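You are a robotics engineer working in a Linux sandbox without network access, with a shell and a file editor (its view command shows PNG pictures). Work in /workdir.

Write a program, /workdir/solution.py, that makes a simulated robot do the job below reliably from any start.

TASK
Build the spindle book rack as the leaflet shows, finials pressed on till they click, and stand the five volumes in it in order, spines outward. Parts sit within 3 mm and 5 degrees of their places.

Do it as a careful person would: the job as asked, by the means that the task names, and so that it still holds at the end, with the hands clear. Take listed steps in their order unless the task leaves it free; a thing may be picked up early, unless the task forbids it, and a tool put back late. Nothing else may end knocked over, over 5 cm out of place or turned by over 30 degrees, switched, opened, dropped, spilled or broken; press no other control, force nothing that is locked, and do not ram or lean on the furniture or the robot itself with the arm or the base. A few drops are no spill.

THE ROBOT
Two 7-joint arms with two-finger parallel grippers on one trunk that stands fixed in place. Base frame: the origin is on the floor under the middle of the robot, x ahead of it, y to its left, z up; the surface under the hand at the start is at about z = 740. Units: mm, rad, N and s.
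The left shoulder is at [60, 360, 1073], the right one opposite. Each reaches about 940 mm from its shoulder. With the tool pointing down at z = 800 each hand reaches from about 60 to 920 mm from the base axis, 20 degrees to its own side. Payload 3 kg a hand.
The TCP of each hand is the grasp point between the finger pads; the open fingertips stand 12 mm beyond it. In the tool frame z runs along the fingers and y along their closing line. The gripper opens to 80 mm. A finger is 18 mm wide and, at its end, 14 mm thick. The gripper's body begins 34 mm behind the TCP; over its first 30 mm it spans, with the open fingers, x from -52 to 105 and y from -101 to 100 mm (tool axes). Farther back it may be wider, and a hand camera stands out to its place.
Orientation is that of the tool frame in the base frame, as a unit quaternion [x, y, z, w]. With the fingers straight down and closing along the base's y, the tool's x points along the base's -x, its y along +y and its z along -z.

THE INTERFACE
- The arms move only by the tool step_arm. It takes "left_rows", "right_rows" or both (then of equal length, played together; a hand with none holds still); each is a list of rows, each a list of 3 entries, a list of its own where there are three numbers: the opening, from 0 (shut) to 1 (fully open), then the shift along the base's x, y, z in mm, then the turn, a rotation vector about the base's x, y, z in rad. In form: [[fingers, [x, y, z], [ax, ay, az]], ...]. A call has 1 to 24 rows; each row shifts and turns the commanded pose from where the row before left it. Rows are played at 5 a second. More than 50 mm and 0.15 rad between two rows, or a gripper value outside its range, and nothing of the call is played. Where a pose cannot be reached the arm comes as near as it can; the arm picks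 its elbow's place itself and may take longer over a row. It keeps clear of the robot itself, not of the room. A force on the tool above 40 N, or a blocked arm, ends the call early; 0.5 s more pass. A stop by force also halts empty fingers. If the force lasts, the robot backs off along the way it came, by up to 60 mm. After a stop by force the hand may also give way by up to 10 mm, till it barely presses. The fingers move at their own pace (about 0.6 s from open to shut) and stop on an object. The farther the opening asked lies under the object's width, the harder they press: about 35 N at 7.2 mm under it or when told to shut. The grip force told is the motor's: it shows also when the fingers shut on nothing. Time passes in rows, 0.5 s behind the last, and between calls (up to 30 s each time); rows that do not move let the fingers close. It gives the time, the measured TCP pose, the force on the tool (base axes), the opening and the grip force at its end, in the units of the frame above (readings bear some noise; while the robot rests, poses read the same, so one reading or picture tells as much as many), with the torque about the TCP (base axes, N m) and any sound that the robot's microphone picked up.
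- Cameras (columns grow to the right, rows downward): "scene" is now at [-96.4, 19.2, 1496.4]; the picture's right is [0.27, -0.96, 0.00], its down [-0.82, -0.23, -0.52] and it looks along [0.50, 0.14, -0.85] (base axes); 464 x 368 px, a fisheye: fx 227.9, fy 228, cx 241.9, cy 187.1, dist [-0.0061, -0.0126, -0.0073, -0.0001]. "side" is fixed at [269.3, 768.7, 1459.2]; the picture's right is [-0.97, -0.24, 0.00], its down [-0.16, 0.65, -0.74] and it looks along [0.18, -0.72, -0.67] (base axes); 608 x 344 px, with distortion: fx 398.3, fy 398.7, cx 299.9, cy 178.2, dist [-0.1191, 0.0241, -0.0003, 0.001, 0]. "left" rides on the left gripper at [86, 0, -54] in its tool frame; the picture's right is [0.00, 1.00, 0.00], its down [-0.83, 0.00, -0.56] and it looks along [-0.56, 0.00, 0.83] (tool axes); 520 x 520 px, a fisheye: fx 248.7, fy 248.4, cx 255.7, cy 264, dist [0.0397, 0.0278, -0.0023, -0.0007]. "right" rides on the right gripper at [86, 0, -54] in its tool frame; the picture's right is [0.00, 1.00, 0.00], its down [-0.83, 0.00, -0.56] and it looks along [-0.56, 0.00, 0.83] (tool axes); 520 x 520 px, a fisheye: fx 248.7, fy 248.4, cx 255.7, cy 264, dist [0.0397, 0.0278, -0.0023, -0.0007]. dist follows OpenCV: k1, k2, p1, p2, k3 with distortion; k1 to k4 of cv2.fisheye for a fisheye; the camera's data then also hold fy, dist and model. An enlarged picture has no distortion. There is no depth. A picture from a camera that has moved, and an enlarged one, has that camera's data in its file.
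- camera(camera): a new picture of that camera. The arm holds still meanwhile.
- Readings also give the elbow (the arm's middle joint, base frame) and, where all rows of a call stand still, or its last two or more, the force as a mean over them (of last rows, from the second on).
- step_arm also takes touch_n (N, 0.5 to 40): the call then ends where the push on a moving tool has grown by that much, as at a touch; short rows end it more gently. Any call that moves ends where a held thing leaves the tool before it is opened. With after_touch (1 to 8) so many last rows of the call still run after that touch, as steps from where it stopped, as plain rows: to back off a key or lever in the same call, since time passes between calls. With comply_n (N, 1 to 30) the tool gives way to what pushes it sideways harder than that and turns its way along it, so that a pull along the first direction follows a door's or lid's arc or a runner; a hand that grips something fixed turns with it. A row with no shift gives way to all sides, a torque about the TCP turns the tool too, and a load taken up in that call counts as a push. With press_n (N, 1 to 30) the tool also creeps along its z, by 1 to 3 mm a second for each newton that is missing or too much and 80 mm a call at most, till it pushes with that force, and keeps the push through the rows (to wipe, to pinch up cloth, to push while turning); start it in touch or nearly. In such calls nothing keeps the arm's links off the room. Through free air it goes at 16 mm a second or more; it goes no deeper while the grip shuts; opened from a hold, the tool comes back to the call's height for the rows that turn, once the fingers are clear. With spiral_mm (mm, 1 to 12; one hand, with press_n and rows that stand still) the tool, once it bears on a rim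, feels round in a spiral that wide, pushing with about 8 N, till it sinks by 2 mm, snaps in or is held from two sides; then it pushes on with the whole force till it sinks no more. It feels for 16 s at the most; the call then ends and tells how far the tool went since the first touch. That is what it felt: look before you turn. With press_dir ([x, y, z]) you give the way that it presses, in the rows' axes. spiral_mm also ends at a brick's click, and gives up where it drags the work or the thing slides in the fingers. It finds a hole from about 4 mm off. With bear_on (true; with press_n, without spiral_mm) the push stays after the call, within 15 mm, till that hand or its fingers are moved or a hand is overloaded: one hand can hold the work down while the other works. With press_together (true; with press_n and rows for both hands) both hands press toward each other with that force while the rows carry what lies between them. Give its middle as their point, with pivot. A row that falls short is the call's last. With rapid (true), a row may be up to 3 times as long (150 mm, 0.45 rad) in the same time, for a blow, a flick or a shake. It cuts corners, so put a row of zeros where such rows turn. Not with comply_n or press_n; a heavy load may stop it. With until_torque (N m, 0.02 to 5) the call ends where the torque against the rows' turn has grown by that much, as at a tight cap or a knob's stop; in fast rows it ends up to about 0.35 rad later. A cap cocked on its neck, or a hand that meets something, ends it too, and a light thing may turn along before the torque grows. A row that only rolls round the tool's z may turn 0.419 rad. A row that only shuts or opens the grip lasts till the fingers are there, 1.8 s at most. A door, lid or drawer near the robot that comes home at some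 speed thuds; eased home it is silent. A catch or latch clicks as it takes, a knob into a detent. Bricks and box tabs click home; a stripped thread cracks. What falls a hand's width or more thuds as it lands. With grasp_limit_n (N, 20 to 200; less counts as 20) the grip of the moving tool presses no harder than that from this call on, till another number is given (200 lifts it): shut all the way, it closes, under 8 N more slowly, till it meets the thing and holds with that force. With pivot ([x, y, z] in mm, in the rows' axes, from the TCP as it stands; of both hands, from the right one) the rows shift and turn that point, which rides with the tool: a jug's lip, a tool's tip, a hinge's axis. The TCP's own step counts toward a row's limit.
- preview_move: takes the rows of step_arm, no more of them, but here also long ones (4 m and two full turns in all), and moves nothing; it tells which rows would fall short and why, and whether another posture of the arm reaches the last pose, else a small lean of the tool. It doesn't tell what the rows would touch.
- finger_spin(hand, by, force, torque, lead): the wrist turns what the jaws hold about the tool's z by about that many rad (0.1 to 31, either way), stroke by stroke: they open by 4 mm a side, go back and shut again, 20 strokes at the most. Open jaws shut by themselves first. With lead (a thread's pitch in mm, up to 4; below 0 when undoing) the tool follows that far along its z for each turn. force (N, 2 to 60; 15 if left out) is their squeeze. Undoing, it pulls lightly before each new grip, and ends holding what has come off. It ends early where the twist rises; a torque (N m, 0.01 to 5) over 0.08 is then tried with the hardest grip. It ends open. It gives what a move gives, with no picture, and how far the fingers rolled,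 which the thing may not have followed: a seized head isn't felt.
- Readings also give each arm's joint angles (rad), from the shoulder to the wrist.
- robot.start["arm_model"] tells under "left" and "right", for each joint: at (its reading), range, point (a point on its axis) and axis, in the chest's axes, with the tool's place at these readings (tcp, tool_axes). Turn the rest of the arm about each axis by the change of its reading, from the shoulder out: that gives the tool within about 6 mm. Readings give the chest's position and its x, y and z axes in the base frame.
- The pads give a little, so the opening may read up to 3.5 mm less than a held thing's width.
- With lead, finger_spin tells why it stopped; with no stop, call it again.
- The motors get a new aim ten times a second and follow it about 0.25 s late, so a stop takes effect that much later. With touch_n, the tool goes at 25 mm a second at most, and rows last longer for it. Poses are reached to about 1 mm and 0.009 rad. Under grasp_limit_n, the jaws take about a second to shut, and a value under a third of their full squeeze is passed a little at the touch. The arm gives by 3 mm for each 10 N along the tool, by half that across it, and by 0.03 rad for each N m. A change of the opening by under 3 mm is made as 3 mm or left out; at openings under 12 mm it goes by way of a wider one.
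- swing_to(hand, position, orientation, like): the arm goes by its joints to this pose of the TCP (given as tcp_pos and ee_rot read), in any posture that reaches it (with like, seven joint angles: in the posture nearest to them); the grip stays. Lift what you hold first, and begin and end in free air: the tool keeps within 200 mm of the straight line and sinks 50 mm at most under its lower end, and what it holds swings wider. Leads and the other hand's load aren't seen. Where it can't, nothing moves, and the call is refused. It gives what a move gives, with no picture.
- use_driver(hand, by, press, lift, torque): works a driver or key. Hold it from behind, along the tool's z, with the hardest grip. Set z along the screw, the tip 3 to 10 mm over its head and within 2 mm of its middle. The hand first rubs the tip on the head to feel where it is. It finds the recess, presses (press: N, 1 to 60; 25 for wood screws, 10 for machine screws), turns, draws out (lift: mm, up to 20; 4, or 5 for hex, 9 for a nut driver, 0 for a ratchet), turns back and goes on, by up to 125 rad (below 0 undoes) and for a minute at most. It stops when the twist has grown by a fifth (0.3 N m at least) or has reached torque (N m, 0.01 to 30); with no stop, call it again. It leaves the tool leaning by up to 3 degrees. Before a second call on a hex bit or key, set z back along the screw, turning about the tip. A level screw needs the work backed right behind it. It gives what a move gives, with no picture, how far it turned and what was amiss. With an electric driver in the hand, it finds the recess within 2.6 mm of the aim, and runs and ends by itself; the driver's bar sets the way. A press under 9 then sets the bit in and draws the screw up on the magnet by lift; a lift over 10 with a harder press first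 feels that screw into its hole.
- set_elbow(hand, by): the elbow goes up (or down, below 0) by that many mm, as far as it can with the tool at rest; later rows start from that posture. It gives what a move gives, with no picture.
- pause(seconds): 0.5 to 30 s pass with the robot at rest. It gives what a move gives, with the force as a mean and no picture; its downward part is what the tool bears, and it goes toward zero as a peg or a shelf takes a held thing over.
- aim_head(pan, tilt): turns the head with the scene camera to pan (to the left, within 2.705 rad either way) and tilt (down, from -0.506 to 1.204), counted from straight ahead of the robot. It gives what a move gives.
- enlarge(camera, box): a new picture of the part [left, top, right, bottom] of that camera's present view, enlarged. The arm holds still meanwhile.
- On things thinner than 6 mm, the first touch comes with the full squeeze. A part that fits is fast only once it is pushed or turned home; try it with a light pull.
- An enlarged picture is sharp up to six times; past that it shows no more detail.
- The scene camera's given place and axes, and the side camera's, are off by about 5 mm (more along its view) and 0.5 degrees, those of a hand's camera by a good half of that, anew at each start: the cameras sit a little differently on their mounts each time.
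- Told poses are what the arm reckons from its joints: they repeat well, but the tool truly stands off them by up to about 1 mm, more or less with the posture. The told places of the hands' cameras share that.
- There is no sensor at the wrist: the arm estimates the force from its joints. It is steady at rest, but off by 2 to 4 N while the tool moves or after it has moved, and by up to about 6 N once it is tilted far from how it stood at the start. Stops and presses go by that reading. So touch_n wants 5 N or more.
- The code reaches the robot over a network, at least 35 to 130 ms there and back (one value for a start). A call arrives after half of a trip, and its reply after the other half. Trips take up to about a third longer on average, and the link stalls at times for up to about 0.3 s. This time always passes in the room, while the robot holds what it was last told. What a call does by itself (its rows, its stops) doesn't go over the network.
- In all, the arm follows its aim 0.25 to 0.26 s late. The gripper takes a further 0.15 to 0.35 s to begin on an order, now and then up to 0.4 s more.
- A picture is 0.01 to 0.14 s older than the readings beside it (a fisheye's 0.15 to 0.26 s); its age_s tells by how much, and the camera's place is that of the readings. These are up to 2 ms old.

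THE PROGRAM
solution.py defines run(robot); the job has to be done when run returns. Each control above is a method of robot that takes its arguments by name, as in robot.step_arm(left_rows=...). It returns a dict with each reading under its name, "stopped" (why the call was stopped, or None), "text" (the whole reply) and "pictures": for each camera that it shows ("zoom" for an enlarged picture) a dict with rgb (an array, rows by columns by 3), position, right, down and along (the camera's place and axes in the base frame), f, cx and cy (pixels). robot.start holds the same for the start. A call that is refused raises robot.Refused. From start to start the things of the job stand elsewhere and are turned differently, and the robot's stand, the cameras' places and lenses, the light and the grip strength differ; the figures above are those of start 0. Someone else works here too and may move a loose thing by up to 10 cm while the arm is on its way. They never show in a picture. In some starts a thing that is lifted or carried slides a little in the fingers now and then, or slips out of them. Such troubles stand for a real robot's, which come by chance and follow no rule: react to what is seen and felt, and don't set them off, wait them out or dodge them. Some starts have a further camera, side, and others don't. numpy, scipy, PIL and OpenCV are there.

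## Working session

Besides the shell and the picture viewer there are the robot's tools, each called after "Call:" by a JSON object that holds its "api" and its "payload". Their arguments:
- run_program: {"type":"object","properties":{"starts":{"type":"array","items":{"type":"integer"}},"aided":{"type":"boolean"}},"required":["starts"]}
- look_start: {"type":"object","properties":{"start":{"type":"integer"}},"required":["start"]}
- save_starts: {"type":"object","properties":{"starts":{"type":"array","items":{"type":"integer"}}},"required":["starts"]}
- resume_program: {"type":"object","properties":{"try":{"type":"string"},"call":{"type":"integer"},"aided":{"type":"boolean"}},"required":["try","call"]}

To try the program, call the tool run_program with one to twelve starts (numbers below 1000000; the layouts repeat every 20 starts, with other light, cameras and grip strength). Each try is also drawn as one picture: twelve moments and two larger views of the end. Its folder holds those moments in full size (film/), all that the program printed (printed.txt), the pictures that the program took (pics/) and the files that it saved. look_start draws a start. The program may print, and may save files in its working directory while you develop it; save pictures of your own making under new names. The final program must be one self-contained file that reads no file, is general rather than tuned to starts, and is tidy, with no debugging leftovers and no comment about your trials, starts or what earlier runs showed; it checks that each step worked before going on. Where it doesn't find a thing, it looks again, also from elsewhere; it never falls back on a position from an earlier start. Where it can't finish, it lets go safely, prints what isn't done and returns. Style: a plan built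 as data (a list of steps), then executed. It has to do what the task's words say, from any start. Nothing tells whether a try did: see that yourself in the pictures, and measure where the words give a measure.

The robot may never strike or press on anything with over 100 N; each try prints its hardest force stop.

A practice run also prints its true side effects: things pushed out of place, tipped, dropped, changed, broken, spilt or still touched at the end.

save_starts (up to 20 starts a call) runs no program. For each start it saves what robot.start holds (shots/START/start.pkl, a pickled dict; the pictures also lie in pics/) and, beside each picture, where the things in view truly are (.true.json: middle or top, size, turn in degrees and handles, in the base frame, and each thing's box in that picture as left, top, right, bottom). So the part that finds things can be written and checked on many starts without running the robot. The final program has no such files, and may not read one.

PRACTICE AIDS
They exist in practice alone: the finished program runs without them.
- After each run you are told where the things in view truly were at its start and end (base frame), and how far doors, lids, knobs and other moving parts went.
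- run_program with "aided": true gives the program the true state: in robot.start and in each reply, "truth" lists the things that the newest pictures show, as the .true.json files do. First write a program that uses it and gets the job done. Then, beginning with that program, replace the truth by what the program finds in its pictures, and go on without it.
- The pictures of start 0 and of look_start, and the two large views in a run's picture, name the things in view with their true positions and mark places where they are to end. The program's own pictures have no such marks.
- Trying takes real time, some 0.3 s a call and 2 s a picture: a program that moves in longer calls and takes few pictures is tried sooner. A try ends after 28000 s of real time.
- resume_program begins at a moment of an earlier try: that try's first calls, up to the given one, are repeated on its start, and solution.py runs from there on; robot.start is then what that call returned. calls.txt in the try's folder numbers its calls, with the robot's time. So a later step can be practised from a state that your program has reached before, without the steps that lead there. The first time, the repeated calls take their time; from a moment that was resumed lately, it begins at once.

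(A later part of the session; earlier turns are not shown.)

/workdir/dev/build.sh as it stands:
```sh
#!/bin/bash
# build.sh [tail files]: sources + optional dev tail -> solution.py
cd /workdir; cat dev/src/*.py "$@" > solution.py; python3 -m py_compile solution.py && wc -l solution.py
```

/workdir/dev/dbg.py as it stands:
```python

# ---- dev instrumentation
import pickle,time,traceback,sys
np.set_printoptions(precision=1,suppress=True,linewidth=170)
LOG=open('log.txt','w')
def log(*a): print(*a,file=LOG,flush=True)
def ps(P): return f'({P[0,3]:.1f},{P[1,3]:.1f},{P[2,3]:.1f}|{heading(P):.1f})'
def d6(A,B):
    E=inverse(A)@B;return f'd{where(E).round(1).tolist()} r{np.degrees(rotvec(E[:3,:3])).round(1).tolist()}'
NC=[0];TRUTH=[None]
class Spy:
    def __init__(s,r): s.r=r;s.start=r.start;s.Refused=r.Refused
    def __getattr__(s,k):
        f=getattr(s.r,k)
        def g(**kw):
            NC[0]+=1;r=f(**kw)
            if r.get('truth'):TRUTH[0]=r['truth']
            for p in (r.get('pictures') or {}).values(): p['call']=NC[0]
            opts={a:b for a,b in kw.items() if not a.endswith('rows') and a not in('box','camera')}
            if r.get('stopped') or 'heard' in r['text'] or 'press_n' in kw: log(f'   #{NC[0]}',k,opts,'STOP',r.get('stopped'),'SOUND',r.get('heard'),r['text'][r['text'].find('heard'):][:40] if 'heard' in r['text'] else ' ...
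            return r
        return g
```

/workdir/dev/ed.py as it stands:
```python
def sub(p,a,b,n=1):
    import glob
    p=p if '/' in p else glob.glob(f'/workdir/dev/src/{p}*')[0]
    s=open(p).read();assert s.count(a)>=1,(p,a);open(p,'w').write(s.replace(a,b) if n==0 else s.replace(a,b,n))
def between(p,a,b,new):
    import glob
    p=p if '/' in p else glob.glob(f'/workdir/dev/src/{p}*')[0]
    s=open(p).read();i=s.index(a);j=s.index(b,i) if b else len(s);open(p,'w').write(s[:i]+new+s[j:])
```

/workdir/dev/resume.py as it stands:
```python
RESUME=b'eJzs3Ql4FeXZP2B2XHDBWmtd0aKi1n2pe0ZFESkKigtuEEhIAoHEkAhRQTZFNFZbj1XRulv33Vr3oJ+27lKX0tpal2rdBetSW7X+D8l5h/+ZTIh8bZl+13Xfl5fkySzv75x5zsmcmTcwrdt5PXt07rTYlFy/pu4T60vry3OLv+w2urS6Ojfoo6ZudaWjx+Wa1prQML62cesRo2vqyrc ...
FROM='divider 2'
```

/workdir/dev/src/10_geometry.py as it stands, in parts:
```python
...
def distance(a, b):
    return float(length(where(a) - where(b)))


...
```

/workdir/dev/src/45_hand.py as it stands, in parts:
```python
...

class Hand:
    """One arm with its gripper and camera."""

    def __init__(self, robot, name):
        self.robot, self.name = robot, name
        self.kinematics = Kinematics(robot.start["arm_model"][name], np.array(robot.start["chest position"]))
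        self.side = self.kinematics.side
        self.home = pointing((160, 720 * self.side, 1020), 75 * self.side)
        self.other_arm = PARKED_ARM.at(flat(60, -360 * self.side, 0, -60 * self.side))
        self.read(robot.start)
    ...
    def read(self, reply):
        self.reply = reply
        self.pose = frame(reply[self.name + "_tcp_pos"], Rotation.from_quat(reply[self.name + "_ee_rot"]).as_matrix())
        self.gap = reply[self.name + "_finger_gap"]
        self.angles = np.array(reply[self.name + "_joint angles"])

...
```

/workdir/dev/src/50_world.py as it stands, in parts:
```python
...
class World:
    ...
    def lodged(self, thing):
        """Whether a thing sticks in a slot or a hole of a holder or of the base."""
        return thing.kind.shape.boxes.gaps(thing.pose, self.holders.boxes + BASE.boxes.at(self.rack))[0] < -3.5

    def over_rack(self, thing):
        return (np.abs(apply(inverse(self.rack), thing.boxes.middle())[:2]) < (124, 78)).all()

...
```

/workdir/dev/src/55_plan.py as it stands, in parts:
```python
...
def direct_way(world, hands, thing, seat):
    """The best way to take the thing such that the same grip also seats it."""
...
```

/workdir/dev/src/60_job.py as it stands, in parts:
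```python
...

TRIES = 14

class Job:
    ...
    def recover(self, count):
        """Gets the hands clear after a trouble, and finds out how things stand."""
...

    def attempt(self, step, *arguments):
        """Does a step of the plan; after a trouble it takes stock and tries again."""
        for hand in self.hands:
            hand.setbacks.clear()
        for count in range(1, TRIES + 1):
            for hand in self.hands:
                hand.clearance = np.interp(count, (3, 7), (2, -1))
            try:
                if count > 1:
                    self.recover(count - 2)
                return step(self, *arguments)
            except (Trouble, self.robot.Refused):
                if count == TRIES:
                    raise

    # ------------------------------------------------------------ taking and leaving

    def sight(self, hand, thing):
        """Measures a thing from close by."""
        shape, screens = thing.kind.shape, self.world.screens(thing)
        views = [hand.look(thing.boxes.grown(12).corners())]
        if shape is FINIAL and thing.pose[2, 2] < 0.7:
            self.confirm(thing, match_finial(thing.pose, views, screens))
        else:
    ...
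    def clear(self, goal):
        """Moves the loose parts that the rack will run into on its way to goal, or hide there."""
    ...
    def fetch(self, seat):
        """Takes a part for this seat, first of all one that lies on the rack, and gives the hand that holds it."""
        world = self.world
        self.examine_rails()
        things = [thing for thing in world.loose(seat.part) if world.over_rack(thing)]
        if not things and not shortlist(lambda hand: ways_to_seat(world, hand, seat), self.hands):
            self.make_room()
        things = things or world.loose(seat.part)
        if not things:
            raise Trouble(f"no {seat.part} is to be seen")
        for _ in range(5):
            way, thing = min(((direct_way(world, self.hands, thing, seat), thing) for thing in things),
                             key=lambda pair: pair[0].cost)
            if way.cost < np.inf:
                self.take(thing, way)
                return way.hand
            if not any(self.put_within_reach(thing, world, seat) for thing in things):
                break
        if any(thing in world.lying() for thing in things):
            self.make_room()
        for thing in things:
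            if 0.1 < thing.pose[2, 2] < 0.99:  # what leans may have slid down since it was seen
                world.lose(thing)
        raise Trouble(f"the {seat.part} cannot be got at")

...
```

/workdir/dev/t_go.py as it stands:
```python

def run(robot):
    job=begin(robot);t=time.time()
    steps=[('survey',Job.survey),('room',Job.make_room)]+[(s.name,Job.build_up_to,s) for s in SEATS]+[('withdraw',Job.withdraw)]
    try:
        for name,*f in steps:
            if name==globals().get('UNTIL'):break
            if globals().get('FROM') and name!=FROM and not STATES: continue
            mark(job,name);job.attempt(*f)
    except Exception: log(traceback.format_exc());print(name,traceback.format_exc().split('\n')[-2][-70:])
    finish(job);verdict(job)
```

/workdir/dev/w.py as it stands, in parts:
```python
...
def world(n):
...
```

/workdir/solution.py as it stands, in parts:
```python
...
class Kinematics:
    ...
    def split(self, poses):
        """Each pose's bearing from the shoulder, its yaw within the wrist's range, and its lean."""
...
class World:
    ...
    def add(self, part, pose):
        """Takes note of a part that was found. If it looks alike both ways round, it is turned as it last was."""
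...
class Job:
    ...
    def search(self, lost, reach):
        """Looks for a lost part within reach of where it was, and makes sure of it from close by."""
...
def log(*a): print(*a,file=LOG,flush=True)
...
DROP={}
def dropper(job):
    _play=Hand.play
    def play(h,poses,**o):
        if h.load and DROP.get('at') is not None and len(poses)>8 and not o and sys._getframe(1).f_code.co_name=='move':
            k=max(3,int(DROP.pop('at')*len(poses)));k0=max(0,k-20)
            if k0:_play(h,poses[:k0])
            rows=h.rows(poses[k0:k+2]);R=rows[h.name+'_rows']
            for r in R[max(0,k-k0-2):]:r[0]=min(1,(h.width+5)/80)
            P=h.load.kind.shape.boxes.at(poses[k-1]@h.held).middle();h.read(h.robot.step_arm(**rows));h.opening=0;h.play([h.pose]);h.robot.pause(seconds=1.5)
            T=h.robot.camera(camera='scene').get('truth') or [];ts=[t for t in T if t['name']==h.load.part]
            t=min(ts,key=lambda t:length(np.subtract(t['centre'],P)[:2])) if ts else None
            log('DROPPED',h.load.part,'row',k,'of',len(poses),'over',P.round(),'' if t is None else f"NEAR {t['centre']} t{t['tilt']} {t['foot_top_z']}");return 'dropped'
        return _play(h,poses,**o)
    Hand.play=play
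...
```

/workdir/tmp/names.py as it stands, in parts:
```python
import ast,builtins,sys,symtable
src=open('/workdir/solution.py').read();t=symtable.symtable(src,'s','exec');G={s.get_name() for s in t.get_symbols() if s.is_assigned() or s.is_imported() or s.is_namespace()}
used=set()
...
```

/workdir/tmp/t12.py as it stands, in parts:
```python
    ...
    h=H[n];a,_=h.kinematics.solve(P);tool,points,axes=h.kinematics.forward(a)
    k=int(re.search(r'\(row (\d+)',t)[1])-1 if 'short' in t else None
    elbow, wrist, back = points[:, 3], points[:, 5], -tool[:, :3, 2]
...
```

View /workdir/tmp/o.png

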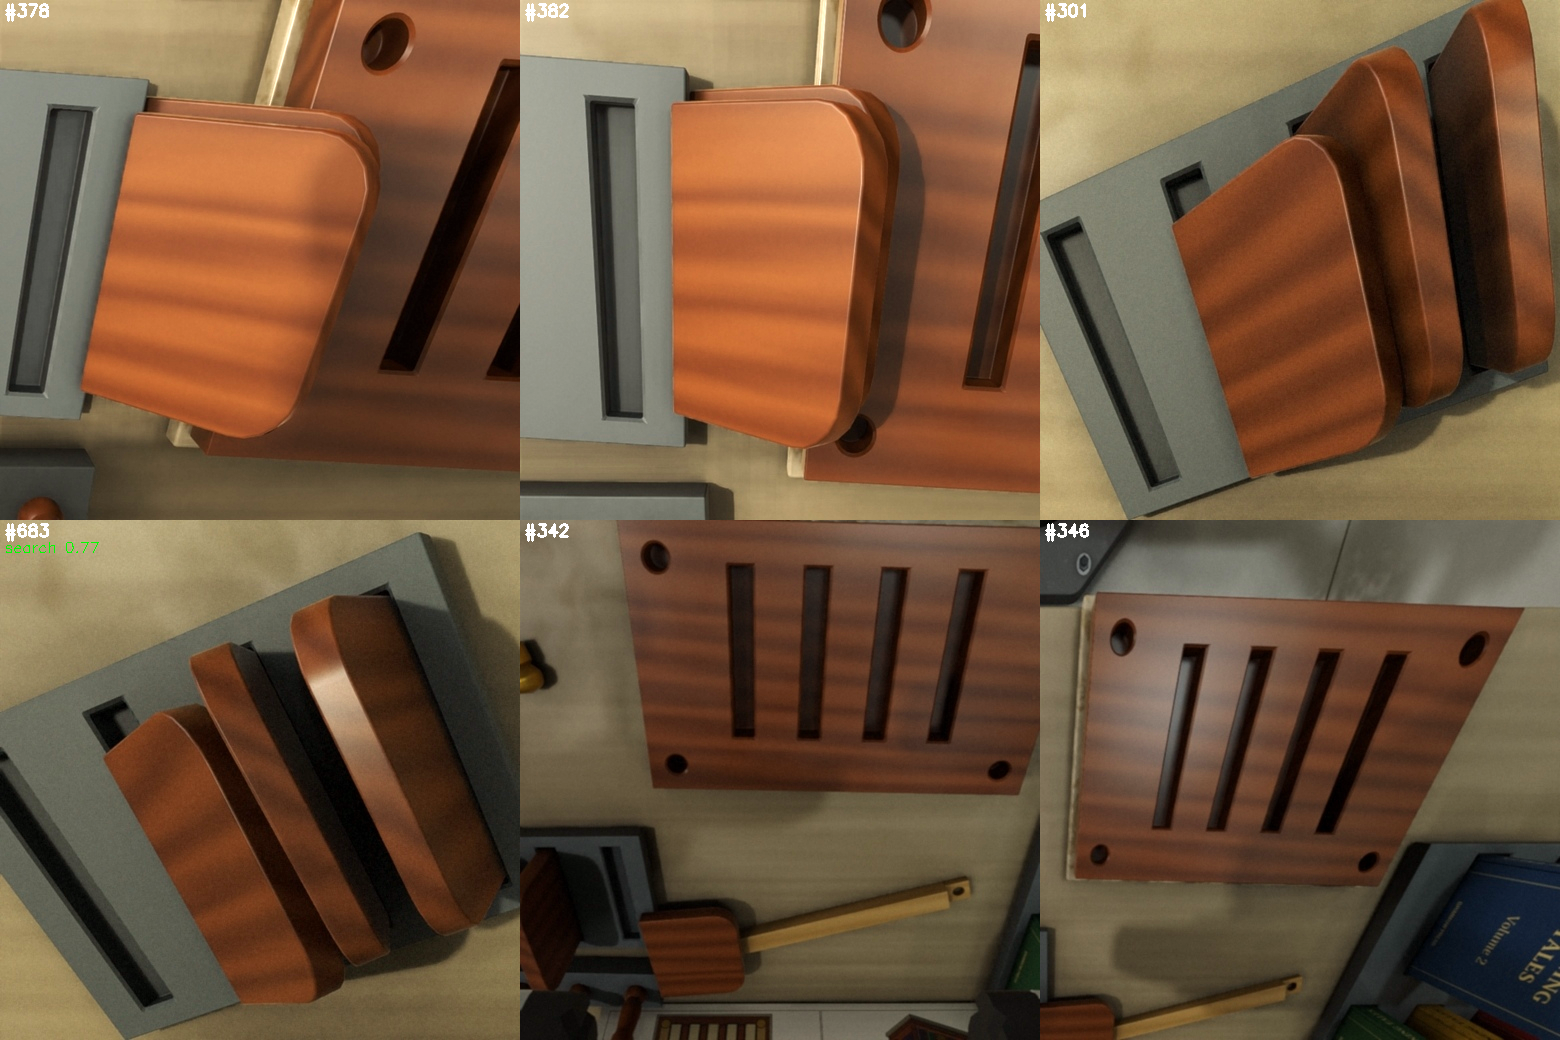

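```bash
cd /workdir && grep -n "no room\|cannot be got" dev/src/*.py && cat > tmp/e4.py <<'E'
from ed import *
import re
sub('45','''class Hand:
''','''class Cramped(Trouble):
    """There is no room for a step."""


class Hand:
''')
for f in ('/workdir/dev/src/55_plan.py','/workdir/dev/src/60_job.py'):
    s=open(f).read();s=re.sub(r'raise Trouble\((f?"(there is no room|the \{\w+\.part\} cannot be got))',r'raise Cramped(\1',s);open(f,'w').write(s)
between('60','    def attempt(','    # ------------------------------------------------------------ taking','''    def attempt(self, step, *arguments):
        """Does a step of the plan; after a trouble it takes stock and tries again, content with less and less room."""
        urgency = 0
        for hand in self.hands:
            hand.setbacks.clear()
        for count in range(TRIES):
            for hand in self.hands:
                hand.clearance = np.interp(urgency, (2, 6), (2, -1))
            try:
                if count:
                    self.recover(count - 1)
                return step(self, *arguments)
            except (Trouble, self.robot.Refused) as trouble:
                urgency += 3 if isinstance(trouble, Cramped) else 1
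                if count == TRIES - 1:
                    raise

''')
sub('60','''            way, thing = min(((direct_way(world, self.hands, thing, seat), thing) for thing in things),
                             key=lambda pair: pair[0].cost)
''','''            way, thing = min(((direct_way(world, self.hands, thing, seat), thing) for thing in things),
                             key=lambda pair: pair[0].cost + world.place_in_line(pair[1]))
''')
sub('50','''    def over_rack(self''','''    def place_in_line(self, thing):
        """A holder is emptied from the end nearest the rack, so that nothing is carried over parts that stand in it."""
        return distance(thing.pose, self.rack) / 30 if self.lodged(thing) else 0.0

    def over_rack(self''')
sub('60','TRIES = 14','TRIES = 16')
E
dev/py tmp/e4.py; grep -n "Cramped" dev/src/*.py | wc -l; dev/py dev/slips.py 062 | head -30; dev/py dev/slips.py 061 | head; cat dev/slips.py | cut -c1-200
```

```text
dev/src/55_plan.py:327:    raise Trouble("there is no room for the hands at the rack")
dev/src/60_job.py:302:            raise Trouble("there is no room for the fingers behind the base")
dev/src/60_job.py:415:        raise Trouble(f"the {seat.part} cannot be got at")
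dev/src/60_job.py:424:                raise Trouble(f"there is no room for the hand at the {seat.name}")
dev/src/60_job.py:563:            raise Trouble(f"there is no room to press on the {seat.name}")
dev/src/60_job.py:602:                raise Trouble(f"the {part.part} cannot be got out of the rack")
8
062_start340
   OUT long rail #151 row 3
062_start343
   OUT divider #222 row 6
   OUT divider #271 row 4
   divider@322 [0.1, 0.0, -14.9][0.0, 0.0, 0.0]
062_start344
   OUT finial #624 row 22
062_start345
   spindle@414 [0.0, -0.6, -13.3][0.0, -0.0, -0.0]
   short rail@517 [0.0, -0.0, -5.3][0.0, 0.0, 0.0]
   OUT finial #618 row 21
   OUT finial #667 row 6
   OUT purple volume #1041 row 5
062_start346
   OUT divider #253 row 22
062_start347
   divider@264 [0.2, -0.0, -11.4][-0.0, 0.0, -0.0]
   OUT finial #593 row 5
   OUT finial #696 row 6
   OUT yellow volume #972 row 5
062_start348
   OUT long rail #156 row 5
   OUT divider #314 row 5
   blue volume@903 [0.2, -0.0, -7.4][0.0, -0.0, 0.0]
062_start351
   OUT red volume #806 row 4
061_start328
   spindle@431 [0.0, -0.7, -11.0][0.0, -0.0, -0.0]
   spindle@460 [-0.0, -0.7, -17.4][-0.0, -0.0, -0.0]
   long rail@517 [0.0, 0.1, -4.1][-0.0, -0.0, -0.0]
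   short rail@568 [-0.3, 0.2, -6.7][-0.0, -0.0, 0.0]
061_start333
   short rail@532 [0.0, -0.2, -5.3][0.0, 0.0, -0.0]
   OUT short rail #587 row 4
061_start338
   short rail@501 [0.1, -0.1, -4.9][0.0, 0.0, -0.0]
import glob,re,sys
for f in sorted(sum((glob.glob(f'/workdir/runs/{a}*/log.txt') for a in sys.argv[1:]),[])):
    out=[];part=''
    for l in open(f):
        m=re.search(r'grasp ([a-z ]+)\(',l)
        if m:part=m[1]
        m=re.search(r'load @(\d+) s([\d.]+) d\[(.*?)\] r\[(.*?)\]',l)
        if m:
            v=[float(x) for x in m[3].split(',')];r=[float(x) for x in m[4].split(',')]
            if sum(x*x for x in v)**.5>3.8 or max(map(abs,r))>7: out.append(f'{part}@{m[1]} {v}{r}')
        if 'held thing left' in l: out.append(f'OUT {part} {l.split()[0]} {re.search(r"row \d+",l)[0]}')
    if out:print(f[-20:-8],*out,sep='\n   ')
```

```bash
cd /workdir && dev/py - <<'E'
import glob,re,collections
seen={};n=0;starts=set()
for f in sorted(glob.glob('/workdir/runs/*/log.txt')):
    src=open(f.replace('log.txt','solution.py')).read()
    if 'def dropper' in src or 'RESUME=b' in src: continue
    L=open(f).read().split('\n');st=f.split('/')[-2]
    if not any('install volume 1' in l for l in L) and not any('held thing left' in l for l in L): continue
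    part='';starts.add(st.split('_')[1]);k=0
    for i,l in enumerate(L):
        m=re.search(r'grasp ([a-z ]+)\(',l)
        if m:part=m[1]
        if 'held thing left' in l:
            nxt=[x.strip()[:75] for x in L[i:i+14] if '-> M(' in x][:1]
            z=[re.search(r'search [a-z ]+\((.*?)\|',x)[1] for x in L[i:i+8] if re.search(r'search [a-z ]+\((.*?)\|',x)][:1]
            seen[(st.split('_')[1],part.split()[-1] if part else '',k)]=(st,re.search(r"row (\d+)",l)[1],z,[x[:48] for x in nxt]);k+=1
print(len(starts),collections.Counter(k[1] for k in seen))
for k,v in seen.items():
    if k[1] in('volume','divider'):print(k[1],*v)
E
```

```text
76 Counter({'finial': 21, 'divider': 20, 'rail': 16, 'volume': 16, 'spindle': 1})
divider 017_start42 5 [] []
divider 017_start42 5 [] []
divider 017_start42 5 [] []
divider 037_start100 16 [] []
volume 040_start118 5 [] []
volume 040_start118 5 [] []
volume 040_start118 5 [] []
volume 040_start118 5 [] []
divider 049_start200 4 ['477.9,-158.4,866.9'] ['-> M(479.0,-163.3,762.1|-5.5) s0.86t90 M(478.9,-']
volume 044_start206 7 [] []
divider 049_start200 3 ['496.3,144.5,855.2'] ['-> M(493.1,144.9,764.6|90.1) s0.60t8 M(450.4,137']
divider 046_start200 5 ['477.4,-206.4,771.8'] ['-> M(477.7,-207.2,745.5|89.7) s0.79t0 M(480.1,-1']
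divider 046_start208 4 ['655.1,-198.8,859.9'] ['-> M(654.4,-199.2,763.8|-89.3) s0.91t91 M(652.6,']
divider 046_start208 2 [] ['-> M(460.4,-535.7,750.9|79.0) s0.78t86 M(527.7,-']
divider 046_start208 2 [] ['-> M(504.0,-603.8,747.8|-161.3) s0.85t94 M(566.3']
divider 046_start208 3 [] []
divider 046_start208 4 [] []
volume 046_start216 6 ['762.4,281.3,911.3'] ['-> M(762.1,279.6,746.5|-90.0) s0.83t0 M(762.3,29']
volume 046_start247 9 ['549.0,392.5,939.6'] ['-> M(559.9,393.3,753.0|-91.3) s0.84t7 M(560.2,37']
divider 049_start211 6 ['745.1,-263.9,895.4'] ['-> M(747.2,-264.9,745.4|92.9) s0.86t1 M(746.0,-2']
volume 049_start242 10 ['614.0,405.1,940.2'] ['-> M(612.7,408.2,746.4|-86.5) s0.81t0 M(618.8,39']
divider 049_start247 18 ['482.6,-54.3,894.8'] ['-> M(485.9,-80.5,755.0|89.7) s0.82t1 M(483.3,-67']
divider 050_start257 4 ['589.4,-207.9,859.2'] ['-> M(581.5,-156.7,746.2|100.2) s0.76t13 M(696.5,']
volume 049_start259 3 [] []
volume 049_start259 3 ['563.2,199.6,840.3'] ['-> M(564.0,263.9,746.7|90.1) s0.78t1 M(566.1,200']
volume 050_start264 5 ['560.5,204.2,771.3'] ['-> M(558.8,203.0,747.1|-88.4) s0.75t1 M(562.5,21']
divider 050_start266 7 ['545.6,-200.0,895.4'] ['-> M(545.7,-203.0,745.6|85.7) s0.74t3 M(540.8,-2']
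volume 050_start272 4 ['563.3,292.2,846.3'] ['-> M(563.7,293.7,746.4|-87.6) s0.87t0 M(565.0,30']
volume 061_start339 3 ['563.5,265.9,827.5'] ['-> M(562.3,264.2,746.6|-89.8) s0.77t1 M(565.8,23']
divider 062_start343 6 ['521.0,-203.2,895.4'] ['-> M(520.9,-108.2,746.2|90.8) s0.85t1 M(521.0,-1']
divider 062_start343 4 ['520.9,-156.2,853.3'] ['-> M(521.1,-108.4,745.8|90.5) s0.86t0 M(522.5,-1']
volume 062_start345 5 ['627.1,348.3,875.4'] ['-> M(627.9,347.1,746.1|-90.7) s0.85t0 M(631.0,33']
divider 062_start346 22 ['533.7,-54.7,895.6'] ['-> M(549.1,-152.9,746.1|-93.8) s0.84t15 M(539.5,']
volume 062_start347 5 ['548.8,326.4,770.7'] ['-> M(549.4,325.2,746.3|-92.3) s0.79t1 M(548.2,31']
divider 062_start348 5 ['656.0,-199.6,771.7'] ['-> M(653.5,-199.3,745.0|-86.8) s0.76t3 M(655.2,-']
volume 062_start351 4 ['813.7,329.6,864.0'] ['-> M(751.7,299.3,818.3|175.5) s0.29t15 M(748.9,3']
```

```bash
cd /workdir && awk 'length>120{print FILENAME":"FNR}' dev/src/*.py; dev/build.sh && python3 tmp/names.py; dev/build.sh dev/dbg.py dev/t_main.py dev/t_go.py
```

```text
2423 solution.py
unused local before prism
unused local after prism
unused local radii lathed
unused local middle guises
unused local line edge_steps
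unused local along edge_steps
unused local k gather
unused local k genexpr
unused local change staging
unused local elbow link_gaps
unused local every reaches
unused local base staging
unused local screens name_volumes
unused local cover name_volumes
unused local points seam
unused local x seam
unused local middle laid
unused local tools ways_to_take
unused local costs ways_to_take
unused local place ways_to_take
unused local top way_to_press
unused local grips take_costs
unused local skew way_to_push
unused local yaws way_to_shift
unused local some way_to_shift
unused local onward way_to_shift
unused local tight roomy_pose
unused local far roomy_pose
unused local x tour
unused local y tour
unused local drawn insert
unused globals {'pad_shape', 'run'}
unused attrs set()
2620 solution.py
```

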